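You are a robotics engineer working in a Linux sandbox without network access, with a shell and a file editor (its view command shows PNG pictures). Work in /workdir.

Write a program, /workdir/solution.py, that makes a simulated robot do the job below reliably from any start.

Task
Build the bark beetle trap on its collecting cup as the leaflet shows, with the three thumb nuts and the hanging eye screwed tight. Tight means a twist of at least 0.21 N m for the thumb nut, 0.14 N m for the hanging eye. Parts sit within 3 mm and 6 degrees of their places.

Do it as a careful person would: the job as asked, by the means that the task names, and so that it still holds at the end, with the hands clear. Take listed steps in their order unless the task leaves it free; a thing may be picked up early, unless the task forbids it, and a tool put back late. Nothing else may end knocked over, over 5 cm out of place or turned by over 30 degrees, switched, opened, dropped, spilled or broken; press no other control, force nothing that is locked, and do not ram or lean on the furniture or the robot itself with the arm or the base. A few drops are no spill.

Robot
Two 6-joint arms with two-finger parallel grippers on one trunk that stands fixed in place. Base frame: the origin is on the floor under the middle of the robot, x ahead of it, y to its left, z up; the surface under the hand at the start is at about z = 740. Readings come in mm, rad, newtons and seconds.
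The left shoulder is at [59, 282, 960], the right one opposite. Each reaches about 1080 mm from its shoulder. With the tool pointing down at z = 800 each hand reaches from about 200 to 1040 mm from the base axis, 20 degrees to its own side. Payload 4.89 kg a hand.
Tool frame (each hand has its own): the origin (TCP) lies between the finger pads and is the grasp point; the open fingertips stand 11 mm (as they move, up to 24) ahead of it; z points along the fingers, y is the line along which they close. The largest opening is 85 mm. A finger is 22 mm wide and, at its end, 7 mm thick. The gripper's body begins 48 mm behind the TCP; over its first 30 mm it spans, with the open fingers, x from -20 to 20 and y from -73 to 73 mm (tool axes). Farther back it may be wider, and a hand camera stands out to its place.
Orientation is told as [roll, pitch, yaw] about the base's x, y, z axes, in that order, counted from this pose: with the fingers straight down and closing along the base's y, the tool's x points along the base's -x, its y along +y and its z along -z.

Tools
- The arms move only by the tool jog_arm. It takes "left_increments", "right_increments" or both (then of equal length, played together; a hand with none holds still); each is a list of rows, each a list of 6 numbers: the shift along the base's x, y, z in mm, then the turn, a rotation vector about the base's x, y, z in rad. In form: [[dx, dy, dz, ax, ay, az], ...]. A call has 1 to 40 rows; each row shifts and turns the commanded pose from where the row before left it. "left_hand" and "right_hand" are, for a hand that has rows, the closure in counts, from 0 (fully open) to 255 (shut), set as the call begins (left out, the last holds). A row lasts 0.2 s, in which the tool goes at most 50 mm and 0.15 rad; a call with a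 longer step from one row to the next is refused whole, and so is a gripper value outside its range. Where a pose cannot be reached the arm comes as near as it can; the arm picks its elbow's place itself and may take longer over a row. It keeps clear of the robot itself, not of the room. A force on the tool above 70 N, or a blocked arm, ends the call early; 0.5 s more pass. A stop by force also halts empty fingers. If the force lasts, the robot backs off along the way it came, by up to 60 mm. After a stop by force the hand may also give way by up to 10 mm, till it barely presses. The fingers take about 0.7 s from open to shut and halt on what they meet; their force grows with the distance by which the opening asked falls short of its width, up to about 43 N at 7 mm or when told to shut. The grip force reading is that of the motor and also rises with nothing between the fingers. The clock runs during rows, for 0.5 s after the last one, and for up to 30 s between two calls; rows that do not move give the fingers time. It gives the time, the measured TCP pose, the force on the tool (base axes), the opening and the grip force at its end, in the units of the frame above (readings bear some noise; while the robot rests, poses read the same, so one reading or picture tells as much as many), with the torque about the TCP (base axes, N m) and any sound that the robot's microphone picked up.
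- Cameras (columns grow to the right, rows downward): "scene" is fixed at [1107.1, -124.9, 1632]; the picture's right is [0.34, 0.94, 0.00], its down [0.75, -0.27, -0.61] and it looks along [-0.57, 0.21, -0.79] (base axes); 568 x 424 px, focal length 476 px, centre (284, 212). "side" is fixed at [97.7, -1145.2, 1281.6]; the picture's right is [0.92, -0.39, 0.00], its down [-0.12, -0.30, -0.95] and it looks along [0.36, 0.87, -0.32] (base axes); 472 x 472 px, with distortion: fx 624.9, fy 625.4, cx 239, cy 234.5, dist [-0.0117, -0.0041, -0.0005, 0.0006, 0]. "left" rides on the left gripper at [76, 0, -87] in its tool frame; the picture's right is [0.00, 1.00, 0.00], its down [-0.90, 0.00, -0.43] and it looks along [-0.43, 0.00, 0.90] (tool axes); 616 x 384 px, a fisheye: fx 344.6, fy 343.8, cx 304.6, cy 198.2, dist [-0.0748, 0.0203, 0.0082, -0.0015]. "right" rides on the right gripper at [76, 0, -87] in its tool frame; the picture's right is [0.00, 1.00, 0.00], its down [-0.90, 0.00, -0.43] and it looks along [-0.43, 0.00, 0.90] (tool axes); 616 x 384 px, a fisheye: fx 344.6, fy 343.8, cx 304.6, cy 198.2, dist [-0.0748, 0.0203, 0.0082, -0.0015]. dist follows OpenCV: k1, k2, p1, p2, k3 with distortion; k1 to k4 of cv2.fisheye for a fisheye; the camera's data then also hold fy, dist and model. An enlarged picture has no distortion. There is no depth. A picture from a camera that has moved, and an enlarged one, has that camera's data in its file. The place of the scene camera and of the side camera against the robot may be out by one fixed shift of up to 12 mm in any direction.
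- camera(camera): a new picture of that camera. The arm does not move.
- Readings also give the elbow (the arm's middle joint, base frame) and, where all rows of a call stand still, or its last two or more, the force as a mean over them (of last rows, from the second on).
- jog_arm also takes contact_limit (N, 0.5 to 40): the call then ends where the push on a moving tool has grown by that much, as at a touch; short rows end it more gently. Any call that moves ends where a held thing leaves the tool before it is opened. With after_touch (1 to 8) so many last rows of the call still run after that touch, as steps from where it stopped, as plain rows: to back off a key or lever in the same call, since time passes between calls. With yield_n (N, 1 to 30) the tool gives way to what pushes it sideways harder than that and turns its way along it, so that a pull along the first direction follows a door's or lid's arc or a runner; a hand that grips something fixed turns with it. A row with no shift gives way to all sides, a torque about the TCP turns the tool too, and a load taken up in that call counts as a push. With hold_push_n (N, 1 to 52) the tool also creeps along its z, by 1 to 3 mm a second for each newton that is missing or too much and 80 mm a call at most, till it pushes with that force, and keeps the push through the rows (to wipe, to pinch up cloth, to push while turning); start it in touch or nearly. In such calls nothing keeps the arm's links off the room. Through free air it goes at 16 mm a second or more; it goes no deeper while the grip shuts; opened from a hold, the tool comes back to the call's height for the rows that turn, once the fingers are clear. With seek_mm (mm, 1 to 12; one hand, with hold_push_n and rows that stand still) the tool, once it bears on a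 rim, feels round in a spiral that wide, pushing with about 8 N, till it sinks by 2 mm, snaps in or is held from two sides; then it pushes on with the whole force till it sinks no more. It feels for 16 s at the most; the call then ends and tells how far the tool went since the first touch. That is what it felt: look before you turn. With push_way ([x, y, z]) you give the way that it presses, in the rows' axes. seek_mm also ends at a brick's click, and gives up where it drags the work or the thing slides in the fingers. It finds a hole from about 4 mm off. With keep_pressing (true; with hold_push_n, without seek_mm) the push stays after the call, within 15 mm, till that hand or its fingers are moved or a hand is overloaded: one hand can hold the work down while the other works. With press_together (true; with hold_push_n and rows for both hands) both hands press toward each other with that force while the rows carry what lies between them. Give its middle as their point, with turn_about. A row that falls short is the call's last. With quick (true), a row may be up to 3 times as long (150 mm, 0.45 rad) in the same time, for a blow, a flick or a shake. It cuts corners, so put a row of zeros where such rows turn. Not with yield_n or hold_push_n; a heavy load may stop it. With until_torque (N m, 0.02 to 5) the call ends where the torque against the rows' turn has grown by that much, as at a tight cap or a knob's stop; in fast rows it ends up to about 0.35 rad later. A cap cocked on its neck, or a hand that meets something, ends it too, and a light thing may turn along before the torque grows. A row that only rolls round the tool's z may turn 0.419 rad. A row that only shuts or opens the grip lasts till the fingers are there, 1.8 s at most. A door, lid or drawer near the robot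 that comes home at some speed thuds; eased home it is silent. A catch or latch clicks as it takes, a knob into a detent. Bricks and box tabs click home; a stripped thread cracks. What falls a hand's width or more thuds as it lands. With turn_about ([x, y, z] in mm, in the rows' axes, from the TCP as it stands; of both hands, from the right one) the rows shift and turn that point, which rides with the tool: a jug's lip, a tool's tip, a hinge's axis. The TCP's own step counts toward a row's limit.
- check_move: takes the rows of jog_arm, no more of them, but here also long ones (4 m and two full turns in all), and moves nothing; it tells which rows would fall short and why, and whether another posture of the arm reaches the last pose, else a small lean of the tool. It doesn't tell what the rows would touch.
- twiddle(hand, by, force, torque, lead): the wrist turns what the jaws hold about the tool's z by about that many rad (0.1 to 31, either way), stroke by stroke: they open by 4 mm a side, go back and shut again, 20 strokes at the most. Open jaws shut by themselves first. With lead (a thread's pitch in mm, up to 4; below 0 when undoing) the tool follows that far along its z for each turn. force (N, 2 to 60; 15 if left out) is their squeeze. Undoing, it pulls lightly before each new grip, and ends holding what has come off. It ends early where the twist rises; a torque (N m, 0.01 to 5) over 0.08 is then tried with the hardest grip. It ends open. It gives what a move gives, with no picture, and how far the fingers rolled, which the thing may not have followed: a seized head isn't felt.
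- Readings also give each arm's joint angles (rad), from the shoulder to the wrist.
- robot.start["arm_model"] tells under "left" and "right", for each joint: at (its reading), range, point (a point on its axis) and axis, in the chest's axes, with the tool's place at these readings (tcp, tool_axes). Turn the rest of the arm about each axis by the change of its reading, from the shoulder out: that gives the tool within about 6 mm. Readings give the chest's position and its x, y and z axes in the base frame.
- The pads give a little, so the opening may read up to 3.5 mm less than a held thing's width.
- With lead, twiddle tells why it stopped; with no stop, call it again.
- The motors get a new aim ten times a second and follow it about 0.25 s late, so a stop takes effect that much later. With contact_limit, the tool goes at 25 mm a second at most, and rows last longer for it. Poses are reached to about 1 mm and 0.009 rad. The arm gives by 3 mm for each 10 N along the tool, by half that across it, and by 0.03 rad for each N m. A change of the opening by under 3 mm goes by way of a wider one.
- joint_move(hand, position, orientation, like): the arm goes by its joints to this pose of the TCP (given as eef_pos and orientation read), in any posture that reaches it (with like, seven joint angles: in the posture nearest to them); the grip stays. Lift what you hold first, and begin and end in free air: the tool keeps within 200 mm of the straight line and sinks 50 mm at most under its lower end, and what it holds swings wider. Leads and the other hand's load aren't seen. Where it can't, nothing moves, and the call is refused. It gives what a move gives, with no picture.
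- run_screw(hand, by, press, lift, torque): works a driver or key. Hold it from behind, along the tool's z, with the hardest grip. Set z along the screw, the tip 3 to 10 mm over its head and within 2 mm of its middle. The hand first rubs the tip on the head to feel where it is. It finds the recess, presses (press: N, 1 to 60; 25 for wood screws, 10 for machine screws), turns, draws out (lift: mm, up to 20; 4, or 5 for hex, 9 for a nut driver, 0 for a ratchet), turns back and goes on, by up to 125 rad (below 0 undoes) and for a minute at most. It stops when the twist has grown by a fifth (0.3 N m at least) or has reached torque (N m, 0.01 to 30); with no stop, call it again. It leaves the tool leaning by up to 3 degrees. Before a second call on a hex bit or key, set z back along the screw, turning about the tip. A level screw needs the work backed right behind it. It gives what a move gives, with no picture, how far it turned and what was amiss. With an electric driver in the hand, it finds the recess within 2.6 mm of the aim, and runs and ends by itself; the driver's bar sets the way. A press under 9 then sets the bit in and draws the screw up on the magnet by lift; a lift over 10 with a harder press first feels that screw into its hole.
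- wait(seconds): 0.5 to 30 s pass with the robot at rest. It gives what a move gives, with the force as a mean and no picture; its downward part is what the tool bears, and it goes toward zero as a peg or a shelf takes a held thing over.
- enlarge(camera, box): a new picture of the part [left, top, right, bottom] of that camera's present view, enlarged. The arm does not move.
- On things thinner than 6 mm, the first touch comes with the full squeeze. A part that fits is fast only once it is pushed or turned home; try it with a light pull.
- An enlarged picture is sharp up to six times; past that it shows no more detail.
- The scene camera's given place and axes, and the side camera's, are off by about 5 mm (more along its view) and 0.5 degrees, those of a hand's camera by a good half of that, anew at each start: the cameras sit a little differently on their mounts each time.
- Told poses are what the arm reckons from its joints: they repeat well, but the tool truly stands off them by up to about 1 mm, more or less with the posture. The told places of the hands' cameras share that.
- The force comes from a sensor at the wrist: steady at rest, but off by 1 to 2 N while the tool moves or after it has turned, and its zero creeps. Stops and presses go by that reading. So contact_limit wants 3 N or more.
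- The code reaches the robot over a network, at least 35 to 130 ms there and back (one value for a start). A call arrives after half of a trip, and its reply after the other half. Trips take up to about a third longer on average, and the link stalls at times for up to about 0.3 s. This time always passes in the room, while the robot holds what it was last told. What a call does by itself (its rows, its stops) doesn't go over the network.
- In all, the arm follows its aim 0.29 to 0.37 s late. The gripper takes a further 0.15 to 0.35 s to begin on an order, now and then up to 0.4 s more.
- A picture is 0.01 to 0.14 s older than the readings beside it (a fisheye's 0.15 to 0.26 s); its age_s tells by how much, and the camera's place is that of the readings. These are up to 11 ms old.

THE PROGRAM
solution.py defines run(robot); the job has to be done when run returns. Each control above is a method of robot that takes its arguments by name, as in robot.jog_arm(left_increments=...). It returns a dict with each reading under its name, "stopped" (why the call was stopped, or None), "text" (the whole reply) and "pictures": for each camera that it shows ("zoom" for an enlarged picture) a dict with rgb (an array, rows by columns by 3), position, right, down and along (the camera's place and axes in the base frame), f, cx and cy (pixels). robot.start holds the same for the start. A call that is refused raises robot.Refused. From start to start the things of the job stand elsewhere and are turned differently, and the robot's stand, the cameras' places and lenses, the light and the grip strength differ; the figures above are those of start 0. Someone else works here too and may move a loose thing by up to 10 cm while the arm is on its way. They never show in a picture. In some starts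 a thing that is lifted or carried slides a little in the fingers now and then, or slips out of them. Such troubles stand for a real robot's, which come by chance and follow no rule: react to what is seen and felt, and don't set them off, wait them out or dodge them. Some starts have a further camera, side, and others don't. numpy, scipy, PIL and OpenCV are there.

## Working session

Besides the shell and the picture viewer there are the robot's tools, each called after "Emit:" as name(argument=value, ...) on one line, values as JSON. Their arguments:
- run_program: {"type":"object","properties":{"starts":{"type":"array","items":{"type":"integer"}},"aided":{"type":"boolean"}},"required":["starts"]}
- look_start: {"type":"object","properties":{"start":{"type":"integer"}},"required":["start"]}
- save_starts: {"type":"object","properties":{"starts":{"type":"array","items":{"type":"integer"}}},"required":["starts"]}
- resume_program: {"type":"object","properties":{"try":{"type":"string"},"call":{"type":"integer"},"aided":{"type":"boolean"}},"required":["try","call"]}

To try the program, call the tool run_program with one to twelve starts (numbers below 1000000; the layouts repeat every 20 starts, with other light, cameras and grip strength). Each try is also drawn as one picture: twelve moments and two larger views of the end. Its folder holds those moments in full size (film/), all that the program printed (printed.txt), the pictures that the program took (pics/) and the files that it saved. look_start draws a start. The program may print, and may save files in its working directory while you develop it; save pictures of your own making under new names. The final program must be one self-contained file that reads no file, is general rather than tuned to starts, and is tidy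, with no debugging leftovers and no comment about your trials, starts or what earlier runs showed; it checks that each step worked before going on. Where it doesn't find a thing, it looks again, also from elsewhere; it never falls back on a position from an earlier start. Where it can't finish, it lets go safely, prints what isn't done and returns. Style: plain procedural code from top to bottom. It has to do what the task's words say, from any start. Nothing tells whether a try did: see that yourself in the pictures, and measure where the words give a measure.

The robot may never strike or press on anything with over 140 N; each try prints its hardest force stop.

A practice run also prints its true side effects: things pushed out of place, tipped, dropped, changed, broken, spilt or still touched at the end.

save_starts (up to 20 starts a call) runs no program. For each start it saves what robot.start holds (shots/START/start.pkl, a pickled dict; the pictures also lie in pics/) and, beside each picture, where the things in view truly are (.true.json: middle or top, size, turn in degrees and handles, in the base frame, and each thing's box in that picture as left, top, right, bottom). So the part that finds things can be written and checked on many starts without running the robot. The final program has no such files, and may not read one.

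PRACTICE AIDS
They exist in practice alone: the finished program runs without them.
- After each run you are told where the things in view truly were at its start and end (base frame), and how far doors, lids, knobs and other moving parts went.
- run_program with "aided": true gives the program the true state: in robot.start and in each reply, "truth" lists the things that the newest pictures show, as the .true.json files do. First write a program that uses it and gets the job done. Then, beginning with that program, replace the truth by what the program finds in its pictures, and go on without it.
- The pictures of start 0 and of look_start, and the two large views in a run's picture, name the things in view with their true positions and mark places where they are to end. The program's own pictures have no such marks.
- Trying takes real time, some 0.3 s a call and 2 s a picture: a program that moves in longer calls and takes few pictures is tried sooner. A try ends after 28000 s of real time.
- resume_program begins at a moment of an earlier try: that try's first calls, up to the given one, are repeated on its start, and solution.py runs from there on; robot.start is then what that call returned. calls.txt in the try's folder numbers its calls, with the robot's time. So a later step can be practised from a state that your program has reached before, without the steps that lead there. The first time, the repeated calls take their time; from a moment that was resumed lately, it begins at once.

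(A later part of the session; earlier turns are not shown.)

```bash
cd /workdir; cat src/e_arm.py src/f_plan.py
```

```text
# ---------------------------------------------------------------- the arms' reach and room

DOWN = np.diag([-1.0, 1.0, -1.0, 1.0])
TRAVEL_Z = TABLE + 345.0
UPPER_ARM, FOREARM = 425.0, 392.0


def tool_pose(position, yaw=0.0, pitch=0.0):
    return pose(position, (0, 0, yaw)) @ pose(turn=(0, pitch, 0)) @ DOWN


def arm_posture(hand, tool):
    """The links (start, end, radius) and the wrist's roll for a tool pose, and whether the arm reaches it."""
    axis = tool[:3, 2]
    wrist = tool[:3, 3] - 242.0 * axis
    span = wrist - job.base[hand]
    heading = np.arctan2(span[1], span[0]) + SIDE[hand] * np.arcsin(min(1.0, 134.0 / np.hypot(*span[:2])))
    ahead = np.array([np.cos(heading), np.sin(heading), 0.0])
    left = np.array([-ahead[1], ahead[0], 0.0])
    forward = unit(np.cross(axis, left))
    knuckle = wrist - 100.0 * forward
    forearm_end = knuckle + SIDE[hand] * 127.0 * left
    out, rise = (forearm_end - job.base[hand]) @ ahead, forearm_end[2] - job.base[hand][2]
    stretch = np.hypot(out, rise)
    cosine = (stretch ** 2 + FOREARM ** 2 - UPPER_ARM ** 2) / (2 * stretch * FOREARM)
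    slope = np.arctan2(rise, out) - np.arccos(np.clip(cosine, -1, 1))
    elbow = forearm_end - FOREARM * (np.cos(slope) * ahead + (0, 0, np.sin(slope)))
    roll = np.arctan2(tool[:3, 1] @ forward, -tool[:3, 0] @ forward)
    links = [(wrist + 10 * forward, knuckle - 10 * forward, 44.0), (knuckle, forearm_end + SIDE[hand] * 20 * left, 46.0),
             (forearm_end + 22 * unit(forearm_end - elbow), elbow, 52.0)]
    return SimpleNamespace(links=links, roll=roll, reaches=170 < out and stretch < 806 and abs(roll) < 2.9)


def reachable(hand, tool):
    """Whether the arm reaches the pose, coming straight down from its travel height."""
    return all(arm_posture(hand, frame).reaches for frame in (tool, at_height(tool, max(TRAVEL_Z, tool[2, 3]))))


def within_reach(hand, tool):
    """The pose, shifted towards the shoulder as far as is needed to reach it."""
    inward = unit(job.base[hand][:2] - tool[:2, 3])
    poses = (pose((*distance * inward, 0)) @ tool for distance in range(0, 400, 10))
    return next((frame for frame in poses if reachable(hand, frame)), tool)


def nearer_hand(point):
    return "left" if point[1] > 0 else "right"


def clearance(hand, tool, opening, points):
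    """The least distance from the hand and the arm to the points and, but for the fingertips, to the table."""
    half, tip = opening / 2, fingertip(opening)
    boxes = [((-11, half, tip - 38), (11, half + 7, tip)), ((-8, half, tip - 38), (8, half + 13, tip - 6)),
             ((-18, half, -48), (18, half + 32, tip - 38)), ((-18, half, -48), (18, min(half + 48, 73), tip - 55)),
             ((-20, 0, -95), (20, min(64 + half / 3, 73), -47)), ((65, 0, -115), (99, 15, -77)),
             ((0, 0, -123), (70, 6, -95)), ((-56, 0, -120), (0, 15, -77))]
    links = arm_posture(hand, tool).links
    corners = [(x, y, high[2]) for low, high in boxes[2:] for x in (low[0], high[0]) for y in (-high[1], high[1])]
    arm_bottom = min(min(start[2], end[2]) - radius for start, end, radius in links)
    local = apply(inverse(tool), points)
    local[:, 1] = np.abs(local[:, 1])
    local = local[np.abs(local[:, :2]).max(1) < 130]
    gaps = [np.linalg.norm(local - np.clip(local, low, high), axis=1) for low, high in boxes]
    gaps.append(np.hypot(np.maximum(np.hypot(local[:, 0], local[:, 1]) - 41, 0), np.maximum(local[:, 2] + 94, 0)))
    tall = points[points[:, 2] > arm_bottom - 15]
    for start, end, radius in links:
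        share = np.clip((tall - start) @ (end - start) / ((end - start) ** 2).sum(), 0, 1)
        gaps.append(np.linalg.norm(tall - start - np.outer(share, end - start), axis=1) - radius)
    gaps.append(np.r_[apply(tool, corners)[:, 2], arm_bottom - 20] - TABLE - 12)
    return float(np.concatenate(gaps).min())


def skin(drums, spacing=7.0):
    """Points on the walls of drums (x, y, r, bottom, top)."""
    points = []
    for x, y, radius, bottom, top in drums:
        angles = np.linspace(0, 2 * np.pi, max(6, int(2 * np.pi * radius / spacing)), endpoint=False)
        for z in np.arange(top, bottom - 0.1, -1.5 * spacing):
            points.append(np.c_[x + radius * np.cos(angles), y + radius * np.sin(angles), z + 0 * angles])
    return np.vstack(points)


SKINS = {kind: skin([(0, 0, RADIUS[kind], 0, HEIGHT[kind])], 5.0) for kind in ROLLING + ("nut", "eye")}
SKINS.update(
    cup=skin(SHAPES["cup"].solids + at_rods(3.0, ROD_TOP, ROD_TOP) + [(0, 0, 46.3, 20, 60)]),
    funnel=skin([(0, 0, 55, 42, 56)] + at_rods(10.5, 56, 56)),
    holder=skin([(0, 0, 14.6, 0, 22)] + at_rods(10.5, PLATE, PLATE)),
    roof=skin([(0, 0, 84, 3, 3), (0, 0, 12.8, 16, STUD_TOP)]),
    sieve=skin([(0, 0, 44, 4, 4), (0, 0, 7, 4, 24)]))


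def obstacles(ignored=None):
    return np.vstack([job.fixtures] + [apply(part.frame, SKINS[part.kind])
                                       for part in job.parts + job.fitted if part is not ignored])


# ---------------------------------------------------------------- moving

REST = [0.0] * 6


def tool_now(hand):
    turn = Rotation.from_euler("xyz", job.reading[hand + "_orientation"]).as_rotvec()
    return pose(job.reading[hand + "_eef_pos"], turn) @ DOWN


def wrist_roll(hand):
    return -SIDE[hand] * job.reading[hand + "_joint angles"][-1]


def twist_felt(hand):
    """The torque against a tightening roll, less what the sensor drifts as the wrist rolls."""
    return job.reading[hand + "_moment"][2] - np.polyval(job.drift[hand], wrist_roll(hand))


def drift_ahead(hand, angle):
    """How the torque reading will drift in a roll by this angle."""
    drift = np.polyval(job.drift[hand], wrist_roll(hand) + np.linspace(0, angle, 12))
    return drift - drift[0]


def closure(opening):
    return int(np.clip(round(255 * (1 - opening / 85.0)), 0, 255))


def rows_to(hand, target, stride):
    """Rows from the commanded pose to the target that roll the wrist the way its joint allows."""
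    start = job.aim[hand]
    roll = arm_posture(hand, target).roll - arm_posture(hand, start).roll
    swing = step_between(start, target @ yawed(-roll))
    count = int(max(np.linalg.norm(swing[:3]) / stride, (np.linalg.norm(swing[3:]) + abs(roll)) / 0.145)) + 1
    shares = np.cumsum([0, 0.3, 0.7] + [1] * (count - 2) + [0.7, 0.3] if count > 2 else [0] + [1] * count) / count
    poses = [stepped(start, share * swing) @ yawed(share * roll) for share in shares]
    return [step_between(a, b).tolist() for a, b in zip(poses, poses[1:])]


def play(hand, rows, opening=None, **options):
    """Plays rows and keeps track of the commanded pose; tells whether they ran to their end."""
    if opening is not None:
        options[hand + "_hand"] = closure(opening)
    for first in range(0, len(rows), 40):
        poses = [job.aim[hand]]
        for row in rows[first:first + 40]:
            poses += [stepped(poses[-1], share * np.array(row)) for share in np.linspace(0.1, 1, 10)]
        job.reading = job.robot.jog_arm(**{hand + "_increments": rows[first:first + 40]}, **options)
        now = tool_now(hand)
        misses = [np.linalg.norm((frame - now)[:3] * (70, 70, 70, 1)) for frame in poses]
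        if job.reading["stopped"] or misses[-1] > 5:
            job.aim[hand] = poses[np.argmin(misses)] if min(misses) < 2 else now
            return False
        job.aim[hand] = poses[-1]
    return True


def move(hand, target, stride=45.0, **options):
    support = job.reading[hand + "_ft_force"][2]
    for _ in range(3):
        if play(hand, rows_to(hand, target, stride) + [REST], **options):
            return
        if job.reading["stopped"] or job.reading[hand + "_ft_force"][2] > support + 10:
            break
    raise Setback(f"the {hand} arm did not get where it was sent ({job.reading['stopped'] or 'it fell short'})")


def feel_towards(hand, target, limit=6.0, stride=5.0):
    """Moves slowly and stops at a touch; tells whether the way was free."""
    return play(hand, rows_to(hand, target, stride) + [REST], contact_limit=limit)


def set_fingers(hand, opening):
    play(hand, [REST], opening=opening)


def rise(hand):
    if job.aim[hand][2, 3] < TRAVEL_Z - 2:
        move(hand, at_height(job.aim[hand], TRAVEL_Z), 35.0)


def park(hand):
    rest = tool_pose((470, SIDE[hand] * 500, TRAVEL_Z + 15))
    if apart(job.aim[hand], rest) > 5:
        rise(hand)
        move(hand, rest)


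def travel(hand, target, **options):
    """Goes to the target over everything on the table, with the other arm out of the way."""
    other = HANDS[1 - HANDS.index(hand)]
    if SIDE[hand] * (target[1, 3] - job.aim[other][1, 3]) < 450:
        park(other)
    above = at_height(target, max(TRAVEL_Z, target[2, 3]))
    rise(hand)
    move(hand, above, **options)
    if target[2, 3] < above[2, 3] - 0.5:
        move(hand, target, 35.0)


def look(hand, points=None, margin=0.0):
    """A picture from the hand's camera; with points, an enlarged one that shows them."""
    tool, opening = tool_now(hand), job.reading[hand + "_opening"]
    if points is None:
        return make_view(job.robot.camera(camera=hand)["pictures"][hand], hand, tool, opening)
    lens = job.lens[hand]
    local = apply(inverse(tool @ job.mount[hand]), points)
    spots = np.vstack([pixels(lens, local + (shift, shift, 0)) for shift in (-margin, margin)])
    size = np.array(lens["rgb"].shape[1::-1])
    half = np.minimum(max(np.ptp(spots, axis=0).max() / 2, size[0] / 12), size / 2)
    middle = np.clip((spots.min(0) + spots.max(0)) / 2, half, size - half)
    box = [int(value) for value in (*(middle - half), *(middle + half))]
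    return make_view(job.robot.enlarge(camera=hand, box=box)["pictures"]["zoom"], hand, tool, opening)


def begin(robot):
    start = robot.start
    job.robot, job.reading = robot, start
    job.aim = {hand: tool_now(hand) for hand in HANDS}
    job.base = {hand: np.add(start["chest position"], start["arm_model"][hand]["point"][0]) for hand in HANDS}
    job.lens, job.mount = start["pictures"], {}
    for hand in HANDS:
        camera = np.eye(4)
        camera[:3] = np.column_stack([job.lens[hand][key] for key in ("right", "down", "along", "position")])
        job.mount[hand] = inverse(job.aim[hand]) @ camera
    job.parts, job.fitted, job.not_there = [], [], []
    job.last_seen, job.drift = {}, {}
    job.cup = job.held = None
    job.surveys = 0


def look_down(hand):
    """A whole and an enlarged picture of the table under the hand."""
    return [look(hand), look(hand, apply(job.aim[hand], [(-10, 0, 300)]), 140)]


def survey_views():
    """Flies both hands over the table and looks down at each stop; each survey has other stops."""
    shift = ((0, 0), (-50, 50), (-20, -50), (-80, 0))[job.surveys % 4]
    job.surveys += 1
    views = []
    for hand in HANDS:
        rise(hand)
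    stops = [(490, 0, 0.25), (650, 0, 0.22), (770, 0, -0.05), (770, 240, -0.05), (650, 240, 0.22), (490, 240, 0.25)]
    for x, y, pitch in stops:
        targets = {hand: tool_pose((x + shift[0], y + shift[1] - 105 + SIDE[hand] * 240, TRAVEL_Z), 0, pitch)
                   for hand in HANDS}
        for hand in sorted(HANDS, key=lambda hand: SIDE[hand] * (job.aim[hand] - targets[hand])[1, 3]):
            move(hand, targets[hand], opening=85)
        for hand in HANDS:
            views += look_down(hand)
    return views


def views_round(spot):
    hand, views = nearer_hand(spot), []
    for ahead, aside in ((10, -40), (90, 40)):
        travel(hand, within_reach(hand, tool_pose((spot[0] + ahead, spot[1] + aside, TRAVEL_Z), 0, 0.2)), opening=85)
        views += look_down(hand)
    return views


def look_for(kinds):
    """Looks for missing parts: round the spot where one was last seen, then all over the table afresh."""
    for kind in missing(kinds):
        if kind in job.last_seen:
            recognise(views_round(job.last_seen[kind]), [kind])
    if missing(kinds):
        views = survey_views()
        job.parts = [part for part in job.parts if part is job.cup]
        recognise(views, COUNT)


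# ---------------------------------------------------------------- choosing grips

# The width between the pads, and the height of the fingertips over the part's underside.
GRIP = {"sieve": (14.0, 8.0), "funnel": (4.0, 44.5), "short": (16.0, 24.0), "long": (16.0, 32.0),
        "holder": (29.3, 8.0), "vial": (20.0, 24.0), "roof": (25.6, 18.0), "nut": (28.0, 7.5),
        "eye": (9.0, 18.0), "lying eye": (35.0, 17.0), "lying nut": (28.0, 5.5), "cup": (5.5, 46.0)}
# Parts that are held off their axis: how far from it, and at which angles from a rod.
OFF_AXIS = {"funnel": (53.6, np.radians(range(40, 81, 4))), "cup": (52.0, np.radians(range(50, 71, 2)))}
# How far over its seat a part may be let go, where the hand has no room to follow it down.
SLIDE = {"short": 80, "sieve": 40, "funnel": 80}
FINGER_ROOM = 12.0
UPRIGHT_TILTS = (0.0, 0.15, -0.15, 0.3, -0.3, 0.45, -0.45, 0.6, -0.6)
LYING_TILTS = (0.8, -0.8, 1.0, -1.0, 0.65, -0.65)


def pinch(part):
    return GRIP.get("lying " * lies(part) + part.kind, GRIP[part.kind])


def grips(part, tilt):
    """The distinct poses of the tool in the part's frame, leaning by tilt about the line between the pads."""
    kind, (width, height) = part.kind, pinch(part)
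    if kind in OFF_AXIS:
        radius, angles = OFF_AXIS[kind]
        spots = [yawed(angle) @ pose((radius, 0, 0), (0, 0, side * np.pi / 2)) for angle in angles for side in (-1, 1)]
    elif kind in ("holder", "roof"):
        spots = spins(np.eye(4), THIRD / 8, THIRD)
    else:
        spots = [yawed(np.pi / 2 * (kind == "eye" and lies(part)))]
    height += abs(tilt) * (-6 if kind in ("short", "long") else 5)
    return [spot @ pose((0, 0, height), (0, tilt, 0)) @ DOWN @ up(-fingertip(width)) for spot in spots]


def end_for_end(kind, frame):
    return frame @ pose((0, 0, HEIGHT[kind]), (np.pi, 0, 0))


def near_obstacles(frame, ignored=None):
    points = obstacles(ignored)
    if ignored is job.cup:
        points = np.vstack([points, apply(frame, SKINS["cup"][SKINS["cup"][:, 2] > HEIGHT["cup"]])])
    return points[np.linalg.norm(points[:, :2] - frame[:2, 3], axis=1) < 200 + 1.5 * (points[:, 2] - TABLE)]


def pose_cost(hand, tool, part, points):
    """How awkward the pose is, for want of room and by the wrist's roll; infinite if it is impossible."""
    if tool[2, 2] > -0.5 or not reachable(hand, tool):
        return np.inf
    gap = clearance(hand, tool, pinch(part)[0] + FINGER_ROOM, points)
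    return np.inf if gap < 1.5 else 6 / min(gap, 15) + 0.05 * arm_posture(hand, tool).roll ** 2


def best_pickup(hand, part, grip, points):
    """The cheapest pose of the tool that gives this grip on a resting part: its cost, itself and the part's pose."""
    width = pinch(part)[0]
    frames = [(frame, 0.0) for frame in spins(part.frame, np.pi if lies(part) else SYMMETRY.get(part.kind, np.pi / 18))]
    if part.kind in ("short", "long") and lies(part):
        frames += [(end_for_end(part.kind, frame), 0.0) for frame, _ in frames]
    if part.kind == "eye" and stands(part):
        # A hand that leans sideways tips the eye with it as it shuts.
        frames += [(frame @ pose((0, 0, 29), (lean, 0, 0)) @ up(-29), 3.0) for frame, _ in frames for lean in (-0.2, 0.2)]
    options = []
    for frame, cost in frames:
        tips = apply(frame @ grip, [(x, y * (width / 2 + 13), fingertip(width)) for x in (-11, 11) for y in (-1, 1)])
        lift = max(0.0, floor_at(middle_of(part)) + 1.5 - tips[:, 2].min())
        tool = up(lift) @ frame @ grip
        turn = np.linalg.norm(step_between(job.aim[hand], tool)[3:]) * (apart(job.aim[hand], tool) < 30)
        options.append((cost + pose_cost(hand, tool, part, points) + 0.5 * turn + 0.3 * lift, tool, frame))
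    return min(options, key=lambda option: option[0])


def best_delivery(hand, part, target, grip, points):
    """The cheapest of the part's equal poses at the target, with its cost and the height that it is let go at."""
    kind, best = part.kind, (np.inf, target, 0.0)
    for height in range(0, SLIDE.get(kind, 1) if apart(target, job.cup.frame) < 80 else 1, 4):
        if 0.02 * height + 0.4 < best[0]:
            for frame in spins(target, THIRD if SYMMETRY.get(kind) == THIRD else np.pi / 12):
                cost = pose_cost(hand, up(height) @ frame @ grip, part, points) + 0.02 * height
                best = min(best, (cost, frame, height), key=lambda option: option[0])
    return best


def plan_transfer(part, target, tilts=UPRIGHT_TILTS):
    """The best hand and grip to take the part from where it is to the target; the cost is infinite if there is none."""
    here, there = near_obstacles(part.frame, part), near_obstacles(target, part)
    best = SimpleNamespace(cost=np.inf)
    for rank, tilt in enumerate(LYING_TILTS if lies(part) else tilts):
        for hand in HANDS:
            for grip in grips(part, tilt):
                cost = 0.6 * ((rank + 1) // 2) + 0.4 * (SIDE[hand] * (part.frame - job.cup.frame)[1, 3] < 0)
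                cost += best_pickup(hand, part, grip, here)[0]
                if cost + 0.4 < best.cost:
                    cost += best_delivery(hand, part, target, grip, there)[0]
                    if cost < best.cost:
                        best = SimpleNamespace(cost=cost, part=part, hand=hand, grip=grip)
        if rank % 2 == 0 and best.cost < 3.5 + 0.3 * rank:
            break
    return best


def free_places(kind, onward):
    """Bare spots for a part to stand on, clear of the trap and of the other parts, the best first."""
    bulk = max(0.0, RADIUS[kind] - 18)
    spots = map_points(8 * np.argwhere(~grown(~job.bare, bulk)[::8, ::8]), TABLE)[:, :2]
    spots = spots[[not taken(xy) for xy in spots]]
    others = np.vstack([apply(other.frame, SKINS[other.kind]) for other in job.parts])
    room = KDTree(np.vstack([others, job.fixtures[job.fixtures[:, 2] > TABLE + 20]])[:, :2]).query(spots)[0] - bulk
    from_trap = KDTree([job.cup.frame[:2, 3], onward[:2, 3]]).query(spots)[0] - bulk
    costs = 200 / np.clip(room, 1, 70) + from_trap / 300 + spots[:, 0] / 300
    places = []
    for index in np.argsort(costs):
        place = pose((*spots[index], floor_at(spots[index])))
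        if room[index] > 30 and from_trap[index] > 160 and all(apart(place, other) > 40 for other in places):
            places.append(place)
    return places[:15]


def handy_cup_place():
    """The nearest place from which the hands can work upright over the rods, and the small parts in the way to it."""
    seats = [(0.0, 0.0)] + ROD_XY
    needs = {hand: np.zeros(4) for hand in HANDS}
    others = [part for part in job.parts if part is not job.cup]
    for part in others:
        hand = nearer_hand((part.frame - job.cup.frame)[:3, 3] - (0, 60, 0))
        needs[hand] += (0, 20, 20, 20) if part.kind in ("short", "long", "nut") else (60, 0, 0, 0)
    start, radii = apply(job.cup.frame, at_rods(0.0, places=seats)), np.array([52, 15, 15, 15])
    room = cv2.distanceTransform(np.uint8(job.table & ~job.trays), cv2.DIST_L2, 5) * MAP_CELL
    best = (np.inf, job.cup.frame, [])
    for shift in sorted(((x, y, 0) for x in range(-180, 1, 10) for y in range(-100, 101, 10)), key=np.linalg.norm):
        cost = 35 * any(shift) + np.linalg.norm(shift)
        cost += sum(need * (not reachable(hand, tool_pose(seat + shift + (8, 0, 0))))
                    for hand in HANDS for need, seat in zip(needs[hand], start))
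        if cost < best[0]:
            path = start + np.linspace(0, 1, 12)[:, None, None] * shift
            margins = (room[map_cells(path)].T - radii).min(1)
            in_the_way = []
            for part in others:
                gaps = np.linalg.norm((path - middle_of(part))[..., :2], axis=2) - radii - RADIUS[part.kind]
                if gaps.min() < min(10, gaps[0].min() - 1) or gaps[-1].min() < min(25, gaps[0].min() - 1):
                    in_the_way.append(part)
            cost += sum(np.inf if part.kind in LARGE else 50 for part in in_the_way)
            if cost < best[0] and margins.min() > min(6, margins[0] - 1.5):
                best = (cost, pose(shift) @ job.cup.frame, in_the_way)
    return best[1:]
```

```bash
cd /workdir; cat src/g_handle.py
```

```text
# ---------------------------------------------------------------- measuring the hands, the trap and the parts

def set_cup(frame):
    job.cup.frame = frame
    for part in job.fitted:
        part.frame = frame @ part.seat


def forget(part):
    job.parts = [other for other in job.parts if other is not part]
    job.last_seen[part.kind] = middle_of(part)


def search_trap(top):
    """Looks round the trap's last place for its topmost funnel or its roof."""
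    views, last = views_round(job.last_seen["cup"]), job.cup.frame
    level = PLATE if top.kind == "roof" else HEIGHT[top.kind]
    shifts = likely_spots(top_view(views, top.frame[2, 3] + level), top.kind, False, level) - last[:2, 3]
    guesses = [guess for shift in shifts[np.linalg.norm(shifts, axis=1) < 150][:2]
               for guess in spins(pose((*shift, 0)) @ last @ yawed(-THIRD / 2), 0.03, THIRD)]
    if guesses:
        set_cup(max((search(view, trap_shape(), guesses, 5.0) for view in views[::2]), key=lambda option: option[0])[1])
        job.parts.append(job.cup)


def find_cup():
    covers = [part for part in job.fitted if part.kind in ("funnel", "roof")]
    if not covers:
        look_for(["cup"])
    elif missing(["cup"]):
        search_trap(covers[-1])
    if missing(["cup"]):
        raise Setback("the cup is nowhere to be seen")
    set_cup(job.cup.frame)


def over_cup(hand):
    return within_reach(hand, tool_pose((*job.cup.frame[:2, 3], TRAVEL_Z)))


def locate(hand, part, reach):
    """Measures a resting part from where the hand is; gives the view and the part's pose."""
    kind = part.kind
    view = look(hand, apply(part.frame, SKINS[kind]), reach + 10 * (not stands(part)))
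    enough = max(0.35, (0.65 if kind == "eye" else 0.55) - 0.06 * times_in_vain(part))
    for fallen in (not stands(part), stands(part)):
        freedom = (1.5, 1.5, 2, 0.02, 0.02, 0.03 if kind in LARGE else 0.2 if kind == "nut" else 0.1)
        if fallen and kind not in ROLLING:
            freedom = (3, 3, 4, 0.08, 0.08, 0.08)
        frame = rough_pose(view, kind, fallen, middle_of(part)[:2], reach)
        frame, agreeing = fit(view, (SHAPES if fallen else CLOSE_SHAPES)[kind], frame, freedom)
        if agreeing > enough and (kind in LARGE or tint_agreement(kind, tint_of(view, SHAPES[kind], frame)) > 0.1):
            if fallen and kind == "vial":
                cap = shape(drums=[(0, 0, 10.0, 29.0, 39.0)])
                frame = min(frame, end_for_end(kind, frame), key=lambda option: tint_of(view, cap, option)[1])
            return view, frame
    forget(part)
    job.not_there.append(part)
    raise Setback(f"the {NAME[kind]} is not where it was")


def calibrate(hand):
    """Rolls the wrist over the cup, to find how the camera sits on the hand and how the torque sensor drifts."""
    find_cup()
    above = over_cup(hand)
    rolls, torques, matches = np.linspace(-2.85, 2.85, 9), [], []
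    for index, roll in enumerate(rolls):
        travel(hand, above @ yawed(roll - arm_posture(hand, above).roll), opening=85)
        torques.append(job.reading[hand + "_moment"][2])
        if index % 3 == 1:
            view, frame = locate(hand, job.cup, 10)
            matches.append(match_edges(view, SHAPES["cup"], frame, 0.5))
    told = job.mount[hand]

    def errors(values, span):
        job.mount[hand] = stepped(told, values[:6] * (4, 4, 4, 0.01, 0.01, 1e-4))
        job.cup.frame = stepped(at_height(frame, TABLE), values[6:] * (9, 9, 0.1, 0.02, 0.02, 0.1))
        return np.r_[2 * weighed(matches, job.cup.frame, span), values]

    values = np.zeros(12)
    for span in (8.0, 2.0, 0.5):
        values = least_squares(errors, values, args=(span,), method="lm").x
    errors(values, span)
    if min(agreement([match], job.cup.frame) for match in matches) < 0.3:
        job.mount[hand] = told
        raise Setback("the pictures of the cup do not agree")
    job.drift[hand] = np.polyfit(rolls, torques, 3)


def holds(part):
    width = pinch(part)[0]
    return max(1.0, width - 5.0) < job.reading[part.hand + "_opening"] < width + 4.0


def measure_hold(part):
    """Measures how the part sits in the fingers; tells whether it was seen there."""
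    tool = tool_now(part.hand)
    view = look(part.hand, apply(tool @ part.hold, SKINS[part.kind]), 14)
    spin = {"funnel": 0.08, "nut": 0.2, "holder": 0.05}.get(part.kind, 0.03)
    freedoms, margin = ((1, 0.5, 2, 0.02, 0.03, spin), (3, 0.5, 4, 0.04, 0.12, 2 * spin)), 0.06
    if part.kind == "eye":
        # The fingers hide most of the eye, and keep it square.
        freedoms, margin = ((1, 0.2, 1, 0.005, 0.01, 0.01), (3, 0.2, 4, 0.005, 0.1, 0.01)), 0.12
    pivot = tool @ up(fingertip(view.opening) - 6)
    (frame, agreeing), slid = (fit(view, CLOSE_SHAPES[part.kind], tool @ part.hold, freedom, pivot=pivot)
                               for freedom in freedoms)
    if slid[1] > agreeing + margin:
        frame, agreeing = slid
    if agreeing > 0.35:
        part.hold = inverse(tool) @ frame
    return agreeing > 0.35 and holds(part)


def measure_trap(hand, seat=np.eye(4)):
    """Measures the trap, and finely the rod ends or the stud over the seat; tells whether it was seen at its place."""
    screens = [(SHAPES[job.held.kind], tool_now(hand) @ job.held.hold)] if job.held else []
    view = look(hand, apply(job.cup.frame, SKINS["cup"]), 10)
    upright = at_height(levelled(job.cup.frame), TABLE - 0.7)
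    (frame, agreeing), pushed = (fit(view, trap_shape(), upright, (shift, shift, 0.3, 0.002, 0.002, turn), screens)
                                 for shift, turn in ((2, 0.02), (8, 0.12)))
    if pushed[1] > agreeing + 0.02:
        frame, agreeing = pushed
    if agreeing < 0.33:
        return False
    on_stud, on_one_rod = seat[2, 3] > ROD_TOP, np.hypot(*seat[:2, 3]) > 1
    places = [seat[:2, 3]] if on_stud or on_one_rod else ROD_XY
    top = seat[2, 3] - THREAD["eye"] + STUD_TOP - BOSS_TOP if on_stud else ROD_TOP
    if len(places) == 1:
        view = look(hand, apply(frame, at_rods(top - 10, places=places)), 20)
    screens += [(SHAPES[part.kind], frame @ part.seat) for part in job.fitted[-7:]]
    set_cup(fit(view, rods_shape(top - 60, places, top), frame, (0.5, 0.5, 0.1, 1e-4, 1e-4, 0.003), screens, near=True)[0])
    return True


def find_trap(hand):
    """Measures the trap from above, and looks for it if it is not at its place."""
    for _ in range(2):
        find_cup()
        travel(hand, over_cup(hand), opening=85)
        if measure_trap(hand):
            return
        forget(job.cup)
    raise Setback("the trap is not where it was")


def seated_part(hand, kind, seat):
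    """Looks whether such a part rests in the seat, and gives it if so."""
    frame = job.cup.frame @ seat
    view = look(hand, apply(frame, SKINS[kind]), 10)
    if kind == "eye":
        frame = search(view, SHAPES[kind], spins(frame, 0.1, np.pi), 6.0)[1]
    freedom = (1.5, 1.5, 3, 0.02, 0.02, 0.2) if kind in THREAD else (1, 1, 2, 0.02, 0.02, 0.01)
    seen, agreeing = fit(view, CLOSE_SHAPES[kind], frame, freedom, [(rods_shape(SLEEVE_TOP), job.cup.frame)])
    # Deep in the cup, the sieve's height shows only roughly.
    at_its_height = -4.5 - THREAD.get(kind, 0.0) < (seen - frame)[2, 3] < (10.0 if kind == "sieve" else 4.5)
    if agreeing > 0.5 and at_its_height and lean_of(seen) < 0.1:
        return SimpleNamespace(kind=kind, hand=hand, seat=seat, frame=seen)
    return None


# ---------------------------------------------------------------- picking and placing

# Where a part is aimed, along and across the camera's view, one try after the other.
AIMS = ((0, 0), (0, 0), (1.3, 0), (-1.3, 0), (0, 1.3), (0, -1.3), (2.6, 0), (-2.6, 0))


def aim_for(hand, tool):
    """The commanded pose that should bring the readings to this pose."""
    return stepped(tool, np.clip(step_between(tool_now(hand), job.aim[hand]), -1.5, 1.5) * (1, 1, 1, 0, 0, 0))


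def drawn_back(tool, distance):
    """The tool's pose, drawn up by the distance in the plane of its pads."""
    return pose(distance * unit((0, 0, 1) - tool[2, 1] * tool[:3, 1])) @ tool


def grasp(plan):
    """Looks at the part from close by, lowers the fingers round it and shuts them."""
    hand, part = plan.hand, plan.part
    (width, height), lay = pinch(part), lies(part)
    lead = SKINS[part.kind][:, 2].max() - height + 8 + 14 * (lay and part.kind == "nut")
    points = near_obstacles(part.frame, part)
    tool = best_pickup(hand, part, plan.grip, points)[1]
    hover = max(TABLE + 110, tool[2, 3] + max(45, 1.2 * lead))
    travel(hand, at_height(drawn_back(tool, 45), hover), opening=85)
    part.frame = locate(hand, part, 14)[1]
    cost, tool, frame = best_pickup(hand, part, plan.grip, near_obstacles(part.frame, part))
    if cost == np.inf or lies(part) != lay:
        raise Setback(f"the {NAME[part.kind]} needs another grip")
    go = travel if np.linalg.norm(step_between(job.aim[hand], tool)[3:]) > 0.25 else move
    go(hand, at_height(drawn_back(tool, lead), hover), opening=width + FINGER_ROOM)
    move(hand, aim_for(hand, drawn_back(tool, lead)))
    if not feel_towards(hand, aim_for(hand, tool), 5.0, 4.0):
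        touched = tool_now(hand)
        move(hand, drawn_back(touched, 1.5))
        if touched[2, 3] > tool[2, 3] + 2:
            if part.kind in SMALL:
                tips = [(0, side * (width / 2 + 9), fingertip(width)) for side in (-1, 1)]
                job.fixtures = np.vstack([job.fixtures, apply(touched, tips)])
            raise Setback(f"the hand met something beside the {NAME[part.kind]}")
    part.hand, part.hold = hand, inverse(tool_now(hand)) @ frame
    part.hold[1, 3] = inverse(plan.grip)[1, 3]
    set_fingers(hand, 0)
    if not holds(part):
        set_fingers(hand, width + FINGER_ROOM)
        raise Setback(f"the fingers did not shut on the {NAME[part.kind]}")
    forget(part)
    job.held = part


def release():
    part, job.held = job.held, None
    job.last_seen[part.kind] = (tool_now(part.hand) @ part.hold)[:3, 3]
    set_fingers(part.hand, pinch(part)[0] + FINGER_ROOM)
    rise(part.hand)


def delivery_of_held(target):
    return best_delivery(job.held.hand, job.held, target, inverse(job.held.hold), near_obstacles(target))


def set_down(place):
    """Stands the held part on a free place."""
    part, hand = job.held, job.held.hand
    place = delivery_of_held(place)[1]
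    spot = np.zeros(MAP_SIZE, bool)
    spot[map_cells(place[:3, 3])] = True
    job.bare &= ~grown(spot, 20)
    travel(hand, up(60) @ place @ inverse(part.hold))
    measure_hold(part)
    if feel_towards(hand, up(6) @ place @ inverse(part.hold), 4.0):
        feel_towards(hand, up(-4) @ place @ inverse(part.hold), 3.0, 1.5)
    still_held = holds(part)
    release()
    if still_held:
        part.frame = place
        job.parts.append(part)


def shift_aside(part, onward):
    """Stands a part on a bare spot from which an upright hand can take it on to the onward pose."""
    for place in free_places(part.kind, onward):
        plan = plan_transfer(part, place)
        if plan.cost < np.inf and plan_transfer(SimpleNamespace(kind=part.kind, frame=place), onward, [0.0]).cost < 5:
            grasp(plan)
            return set_down(place)
    forget(part)
    job.not_there.append(part)
    raise Setback(f"neither hand can take the {NAME[part.kind]} from where it is")


def bring_cup_near():
    """Slides the cup by its wall to where the hands can work on it, if it stands too far away."""
    place, in_the_way = handy_cup_place()
    if apart(place, job.cup.frame) < 5:
        return
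    for part in in_the_way:
        shift_aside(part, place @ up(ROD_TOP + 20))
    plan = plan_transfer(job.cup, place, [0.0])
    if plan.cost == np.inf:
        return
    grasp(plan)
    job.parts.append(job.cup)
    start = job.aim[plan.hand]
    for shift in ((0, 0), (place - job.cup.frame)[:2, 3]):
        feel_towards(plan.hand, pose((*shift, 1.5)) @ start, 15.0)
    set_cup(pose((*(job.aim[plan.hand] - start)[:2, 3], 0)) @ job.cup.frame)
    release()
    find_trap(plan.hand)


def lead_in(part, seat, mouth):
    """Lines the held part up over its seat and feels it past the mouth; gives its seat as it is turned and aimed."""
    hand, kind = part.hand, part.kind
    clear = max(mouth, ROD_TOP) + 4
    back = {"funnel": 50, "nut": 16, "eye": 16, "short": 10, "long": 10}.get(kind, 0)
    holes = at_rods(0.0) if SYMMETRY.get(kind) == THIRD else [(0, 0, 0)]

    def tool_for(aim, z):
        return job.cup.frame @ at_height(aim, z) @ inverse(part.hold)

    for along, across in AIMS:
        ahead = unit(tool_for(seat, clear)[:3, 0] * (1, 1, 0))
        viewpoint = within_reach(hand, pose(-back * ahead) @ tool_for(seat, clear + 10))
        (move if apart(job.aim[hand], viewpoint) < back + 5 else travel)(hand, viewpoint)
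        if not measure_hold(part):
            raise Setback(f"the {NAME[kind]} is not in the fingers as it was")
        if kind != "roof" and not measure_trap(hand, seat):
            raise Setback("the trap is not where it was")
        aim = pose(job.cup.frame[:3, :3].T @ (along * ahead + across * np.cross((0, 0, 1), ahead))) @ seat
        move(hand, aim_for(hand, tool_for(aim, clear + 6 * (mouth < ROD_TOP))), 25)
        if mouth >= ROD_TOP or feel_towards(hand, aim_for(hand, tool_for(aim, mouth + 4)), 5.0):
            feel_towards(hand, aim_for(hand, tool_for(aim, mouth - (13 if kind in THREAD else 9))), 4.0, 2.0)
        if len(holes) > 1:
            measure_hold(part)
        depth = mouth - apply(inverse(job.cup.frame) @ tool_now(hand) @ part.hold, holes)[:, 2].max()
        if depth > (2.5 if kind == "eye" else 4.0):
            return aim
        print(f"The {NAME[kind]} did not go on; lining it up again.")
        move(hand, at_height(job.aim[hand], viewpoint[2, 3]), 15)
    raise Setback(f"the {NAME[kind]} does not go on")


def put(seat):
    """Brings the held part to its seat and gives it; a nut or the eye is only started on its thread."""
    part, hand, kind = job.held, job.held.hand, job.held.kind
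    cost, frame, height = delivery_of_held(job.cup.frame @ seat)
    if cost == np.inf:
        raise Setback(f"the {NAME[kind]} cannot be brought to its seat with this grip")
    seat = inverse(job.cup.frame) @ frame
    mouths = {"sieve": HEIGHT["cup"], "vial": seat[2, 3] + 18, "funnel": ROD_TOP - LUG_BOTTOM, "eye": seat[2, 3] + 7}
    aim = lead_in(part, seat, mouths.get(kind, ROD_TOP))
    if kind in THREAD:
        angle = min(1.5, 2.85 - wrist_roll(hand))
        rows = rows_to(hand, job.aim[hand] @ part.hold @ yawed(-angle) @ inverse(part.hold), 5.0)
        play(hand, rows, until_torque=0.12 + drift_ahead(hand, angle).max())
    else:
        feel_towards(hand, aim_for(hand, job.cup.frame @ up(height + 1.5) @ aim @ inverse(part.hold)), 5.0)
    release()
    part = seated_part(hand, kind, seat)
    if not part:
        raise Setback(f"the {NAME[kind]} is not seen in its seat")
    return part


def fetch(kind, seat):
    """Fetches a part of this kind and puts it in the seat, unless one is there already; gives the part."""
    if missing([kind]):
        hand = nearer_hand((job.cup.frame @ seat)[:3, 3])
        find_trap(hand)
        part = seated_part(hand, kind, seat)
        if part:
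            return part
    if kind == "sieve":
        look_for(COUNT)
        bring_cup_near()
    if kind == "roof":
        for part in job.parts:
            if part.kind in THREAD and apart(part.frame, job.cup.frame) < 125:
                shift_aside(part, job.cup.frame @ up(ROD_TOP + 20))
    for _ in range(2):
        look_for([kind])
        target = job.cup.frame @ seat
        parts = sorted((part for part in job.parts if part.kind == kind),
                       key=lambda part: apart(part.frame, job.cup.frame) + 1000 * lies(part))
        if not parts:
            raise Setback(f"no {NAME[kind]} is to be seen")
        best = SimpleNamespace(cost=np.inf)
        for part in parts:
            if best.cost > 4 and not (kind in THREAD and lies(part)):
                plan = plan_transfer(part, target, [0.0] if kind in THREAD else UPRIGHT_TILTS)
                best = min(best, plan, key=lambda option: option.cost)
        if best.cost < np.inf:
            if kind == "roof":
                find_trap(best.hand)  # Once in the hand, the roof hides the trap.
            grasp(best)
            return put(seat)
        shift_aside(parts[0], target)
    raise Setback(f"no {NAME[kind]} can be brought to its seat")
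```

```bash
cd /workdir; cat src/h_screw.py; cat w/build.sh w/spy.py w/full.py w/drop.py
```

```text
# ---------------------------------------------------------------- screwing

# The turn after which the fingers fit the part again, and the opening with which they pass round it.
PERIOD = {"nut": np.pi / 6, "eye": np.pi}
PASSING = {"nut": 42.0, "eye": 52.0}
# How far the hand bears down as it turns. On the eye this keeps the trap from spinning on the table.
BEARING = {"nut": 0.7, "eye": 1.8}
FAST_ROLL = 0.41


def roll(hand, angle, step, opening=None, sink=0.0, **options):
    """Sets the fingers, sinks and rolls the wrist; tells whether it got to the end."""
    count = int(abs(angle) / step) + 1
    rows = [REST] * (opening is not None) + [[0, 0, -sink, 0, 0, 0]] * (sink > 0)
    return play(hand, rows + [[0, 0, 0, *(job.aim[hand][:3, 2] * angle / count).tolist()]] * count, opening, **options)


def centre_on(part):
    """Measures the nut or the eye between the open fingers and centres the upright hand on it."""
    hand = part.hand
    part.frame[:3, :3] = levelled(job.aim[hand] @ DOWN)[:3, :3]
    view = look(hand, apply(part.frame, SKINS[part.kind]), 14)
    for shift in (1.5, 6.0):
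        frame, agreeing = fit(view, CLOSE_SHAPES[part.kind], part.frame, (shift, shift, 2, 0.01, 0.01, 0.2))
        if agreeing > 0.5:
            part.frame[:3, 3] = frame[:3, 3]
            if not feel_towards(hand, aim_for(hand, part.frame @ grips(part, 0.0)[0])):
                raise Setback(f"the fingers met something beside the {NAME[part.kind]}")
            return
    raise Setback(f"the {NAME[part.kind]} is not seen on its thread")


def stroke(part, near_seat):
    """Turns the part as far as the wrist goes; tells whether it has become snug on the way.
    Near the seat it goes in pieces, so that the sensor's drift cannot hide the rising twist."""
    hand, kind = part.hand, part.kind
    angle, zero = 2.9 - wrist_roll(hand), twist_felt(hand)
    pieces = 1 + near_seat * int(np.ptp(drift_ahead(hand, angle)) / 0.04)
    step = FAST_ROLL if kind == "nut" and not near_seat else 0.22
    for piece in range(pieces):
        grip = (None, 0.0) if piece else (GRIP[kind][0] - 3.5, BEARING[kind])
        limit = (0.1 if near_seat else 0.13) + drift_ahead(hand, angle / pieces).max()
        if not roll(hand, angle / pieces, step, *grip, until_torque=limit) or twist_felt(hand) > zero + 0.1:
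            return True
    return False


def tighten(part):
    """Turns in small steps with the hardest grip; tells whether the twist has risen safely over the tight one."""
    hand, kind = part.hand, part.kind
    zero = twist_felt(hand)
    roll(hand, 0.02, 0.1, 0, BEARING[kind] * (1.5 if kind == "eye" else 0.5))
    twists = []
    while len(twists) < 4 or max(twists) > 0.06 and len(twists) < 20:
        roll(hand, 0.045, 0.1)
        twists.append(twist_felt(hand) - zero)
        if sum(twist > 1.1 * TIGHT[kind] for twist in twists) > (1 if twists[-1] > 1.35 * TIGHT[kind] else 4):
            print(f"The {NAME[kind]} is tight at {max(twists):.2f} N m.")
            return True
    return False


def screw_down(part, seat):
    """Runs a nut or the eye down its thread, stroke by stroke, and tightens it."""
    kind, part.frame = part.kind, levelled(part.frame)
    ways = {hand: best_pickup(hand, part, grips(part, 0.0)[0], job.fixtures) for hand in HANDS}
    hand = part.hand = min(HANDS, key=lambda hand: min(ways[hand][0], 100) + 50 * (hand != part.hand))
    travel(hand, up(HEIGHT[kind] - GRIP[kind][1] + 4) @ ways[hand][1], opening=PASSING[kind])
    snug, heights = False, [np.inf] * 5
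    for _ in range(24):
        roll(hand, -PERIOD[kind] * int((wrist_roll(hand) + 2.95) / PERIOD[kind]), FAST_ROLL, PASSING[kind])
        centre_on(part)
        heights.append((part.frame - job.cup.frame @ seat)[2, 3])
        near_seat = heights[-1] < 2.2
        if near_seat and (snug or heights[-1] > heights[-3] - 0.3):
            if tighten(part):
                part.seat = seat
                set_fingers(hand, PASSING[kind])
                return rise(hand)
            snug, heights = False, [np.inf] * 5
        elif heights[-1] > heights[-5] - 0.5:
            break
        else:
            snug = stroke(part, near_seat)
    raise Setback(f"the {NAME[kind]} does not run down its thread")


# ---------------------------------------------------------------- the whole job

def leaflet_steps():
    """The parts in the leaflet's order, each with its seat in the cup's frame."""
    steps, level = [("sieve", up(7.5))], SLEEVE_TOP
    for kind in ("funnel", "short", "funnel", "short", "funnel", "holder", "long", "roof", "nut"):
        if kind in LARGE:
            steps.append((kind, up(level - LUG_BOTTOM * (kind == "funnel"))))
        else:
            steps += [(kind, pose((x, y, level))) for x, y in ROD_XY]
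        if kind == "holder":
            steps.append(("vial", up(level + PLATE)))
        if kind == "nut":
            steps.append(("eye", up(level - PLATE + BOSS_TOP)))
        level += PLATE if kind in LARGE else HEIGHT[kind]
    return steps


def take_stock():
    """Maps the table, sets the hands' cameras right on the cup and finds the parts."""
    views = survey_views()
    map_table(views)
    recognise(views, ["cup"])
    for hand in HANDS:
        persist(calibrate, hand)
    map_table(views)
    recognise(views, COUNT)


def install(kind, seat):
    part = fetch(kind, up(THREAD.get(kind, 0.0)) @ seat)
    if kind in THREAD:
        screw_down(part, seat)
    job.fitted.append(part)
    print(f"Fitted: {NAME[kind]}.")


def free_hands():
    """Puts down what is still held, lets go of what is gripped and lifts both hands clear."""
    part = job.held
    if part and part is not job.cup and job.reading[part.hand + "_opening"] > 1.0:
        places = [part.frame] * stands(part) + free_places(part.kind, job.cup.frame)
        set_down(next((place for place in places if delivery_of_held(place)[0] < np.inf), part.frame))
    elif part:
        release()
    for hand in HANDS:
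        if job.reading[hand + "_grasp_force"] > 3:
            set_fingers(hand, job.reading[hand + "_opening"] + FINGER_ROOM)
        rise(hand)


def persist(action, *arguments):
    """Does the action; after a setback it frees the hands, looks at the trap afresh and begins again."""
    for attempt in range(8):
        try:
            if attempt:
                free_hands()
            if attempt and action is install:
                find_trap(nearer_hand(job.cup.frame[:3, 3]))
            return action(*arguments)
        except (Setback, job.robot.Refused) as setback:
            print(f"Setback: {setback}.")
    raise GiveUp()


def withdraw():
    free_hands()
    for hand in HANDS:
        park(hand)


def run(robot):
    begin(robot)
    steps = leaflet_steps()
    try:
        persist(take_stock)
        for kind, seat in steps:
            persist(install, kind, seat)
        print("The trap is built.")
    except GiveUp:
        print("Not done: " + ", ".join(NAME[kind] for kind, _ in steps[len(job.fitted):]) + ".")
    try:
        persist(withdraw)
    except GiveUp:
        print("The hands could not be drawn back.")
#!/bin/bash
# build.sh [extra files]
cd /workdir; cat src/[a-y]_*.py "$@" > solution.py; python3 -m py_compile solution.py
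import pickle, time, traceback
np.set_printoptions(precision=2,suppress=True,linewidth=200)
class Spy:
    def __init__(s,r): s.r=r; s.start=r.start; s.Refused=r.Refused; s.n=0; s.f=open('log.txt','w')
    def __getattr__(s,name):
        def call(**k):
            s.n+=1
            o=getattr(s.r,name)(**k)
            h=k.get('hand') or k.get('camera') or ('left' if 'left_increments' in k else 'right')
            kk={a:((len(b),np.sum(b,0).round(2).tolist()) if a.endswith('increments') else b) for a,b in k.items()}
            txt=' '.join(l for l in o['text'].split('\n') if not l.startswith(('left_','right_','chest','time')))
            print(s.n,name,kk,'->',*([o.get('time')]+[o.get(h+'_'+q) for q in('eef_pos','orientation','ft_force','moment','opening')] if name not in('camera','enlarge') else []),txt[:400] if name not in('camera','enlarge') else '',file=s.f,flush=True)
            return o
        return call
def keep(views,name):
    pickle.dump([(v.lens,v.hand,v.tool,v.opening) for v in views],open(name+'.pkl','wb'))
_fit=fit; NF=[0]
def fit(views,form,frame,freedom,screens=(),pivot=None,near=False):
    r=_fit(views,form,frame,freedom,screens,pivot,near); NF[0]+=1
    who=traceback.extract_stack()[-2].name; v=views
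    name=f'fit{job.robot.n:03d}_{NF[0]:03d}_{who}'
    P=pose(frame[:3,3]) if pivot is None else pivot
    print(' ',name,f'{r[1]:.2f}',step_between(np.eye(4),inverse(P)@r[0]@inverse(frame)@P)*(1,1,1,1e3,1e3,1e3))
    pickle.dump(((v.lens,v.hand,v.tool,v.opening),form,frame,freedom,screens,pivot,dict(job.mount),r),open(name+'.pkl','wb'))
    return r
def checkpoint(i):
    print('checkpoint',i,'call',job.robot.n,'t',job.reading['time'],'cpu',round(time.process_time()))
    d={k:v for k,v in vars(job).items() if k not in('robot','candidates','lens','reading')}
    d['lens']={h:dict(job.lens[h],rgb=job.lens[h]['rgb'][...,:0]) for h in HANDS}; d['step']=i; d['calls']=job.robot.n
    d['reading']={k:v for k,v in job.reading.items() if k!='pictures'}
    pickle.dump(d,open(f'ck{i}.pkl','wb'))
def restore(robot,text):
    import zlib,base64
    vars(job).update(pickle.loads(zlib.decompress(base64.b64decode(text)))); job.robot=Spy(robot); job.robot.n=job.calls
CK=None
CK=None
_begin,_install,_stock,_steps,_screw,_persist,_survey,_recognise=begin,install,take_stock,leaflet_steps,screw_down,persist,survey_views,recognise
_print=print; T0=time.time()
def print(*a,**k):
    if 'file' in k: return _print(*a,**k)
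    with open('trace.txt','a') as f: _print(*a,*([] if a[0]==' ' else ['call',job.robot.n]),file=f)
    if a[0].startswith(('Setback','Not','The')): _print(job.robot.n,*[str(x)[:110] for x in a])
def begin(robot):
    restore(robot,CK) if CK else _begin(Spy(robot))
def take_stock():
    if not CK: _stock(); print('drift',job.drift)
def install(kind,seat):
    print('install',kind,'real',round(time.time()-T0)); _install(kind,seat)
NSTEP=[0]
def persist(action,*a):
    if action is install:
        NSTEP[0]+=1
        if NSTEP[0]<=len(job.fitted): return
        checkpoint(len(job.fitted))
    return _persist(action,*a)
def recognise(views,kinds):
    keep(views,f'views{job.robot.n:03d}'); old=list(job.parts); checkpoint(f'r{job.robot.n:03d}'); _recognise(views,kinds)
    print('found',*[f'{p.kind}{f"~{lean_of(p.frame):.2f}"*(not stands(p))}({middle_of(p)[0]:.0f},{middle_of(p)[1]:.0f}){p.score:.2f}' for p in job.parts if not any(p is o for o in old)])
_put,_pt=put,plan_transfer
D=SimpleNamespace(left=0,old=[],out=[])
def plan_transfer(part,*a):
    return SimpleNamespace(cost=np.inf) if any(o.kind==part.kind and apart(o.frame,part.frame)<6 for o in D.old) else _pt(part,*a)
_sa=shift_aside
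def shift_aside(part,onward):
    new=[p for p in job.parts if p.kind==part.kind and not any(apart(o.frame,p.frame)<6 for o in D.old)]
    return _sa(new[0] if D.old and new else part,onward)
_grasp=grasp
def grasp(plan):
    _grasp(plan); D.out.append(f'g{lean_of(plan.part.frame):.2f}')
def put(seat):
    p=job.held; h=p.hand
    if not D.left:
        if p.kind=='funnel': return _put(seat)
        free_hands(); return p
    rise(h); ok=measure_hold(p)
    D.left-=1; D.old=[o for o in job.parts if o.kind==p.kind]
    tilt=RNG.uniform(.3,.7)*(D.left%2==0); a=RNG.uniform(0,6.28); share=RNG.choice([0,0,.35]); z=TRAVEL_Z-RNG.uniform(0,170)*(share==0)
    t=stepped(at_height(job.aim[h],TRAVEL_Z),np.r_[share*(job.cup.frame-job.aim[h])[:2,3],0,tilt*np.cos(a),tilt*np.sin(a),0])
    t=within_reach(h,t)
    while z<TRAVEL_Z and clearance(h,at_height(t,z),60,obstacles())<40: z+=20
    travel(h,at_height(t,z)); D.out.append(f'drop@{job.robot.n}(z{z-TABLE:.0f},t{tilt:.1f},s{share})'); print('drop',p.kind,D.out[-1])
    release(); raise Setback('X')
_p2=print
def print(*a,**k):
    if 'file' not in k and a[0].startswith('Setback'):
        if 'X' not in a[0]: D.out.append(f'<{job.robot.n} {a[0][13:60]}>')
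        a=('s'+a[0],)
    _p2(*a,**k)
def run(robot):
    global RNG
    begin(robot); RNG=np.random.default_rng(int(robot.start['pictures']['scene']['rgb'].sum()))
    persist(take_stock); look_for(COUNT)
    c=job.cup.frame.copy(); persist(bring_cup_near); _print('cup',step_between(c,job.cup.frame),*D.out)
    for kind,n in (('funnel',3),('eye',2),('nut',2),(RNG.choice(['vial','long','short']),1),(RNG.choice(['sieve','holder','roof']),1)):
        D.left,D.old,D.out=n,[],[]; seat=next(s for k,s in _steps() if k==kind); checkpoint(kind)
        for i in range(n+3):
            try:
                free_hands(); p=fetch(kind,seat); D.out.append('OK')
                if kind=='funnel':
                    job.fitted.append(p); c=job.cup.frame.copy(); a=RNG.uniform(0,6.28); set_cup(stepped(c,np.array([95*np.cos(a),95*np.sin(a),0,0,0,.4])))
                    try: find_trap('right'); D.out.append(str(step_between(c,job.cup.frame)))
                    except Setback: D.out.append('trap lost'); set_cup(c); job.parts.append(job.cup)
                break
            except (Setback,robot.Refused) as e:
                print(f'Setback: {e}')
                if 'to be seen' in str(e): break
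        _print(kind,*D.out)
    persist(withdraw)
```

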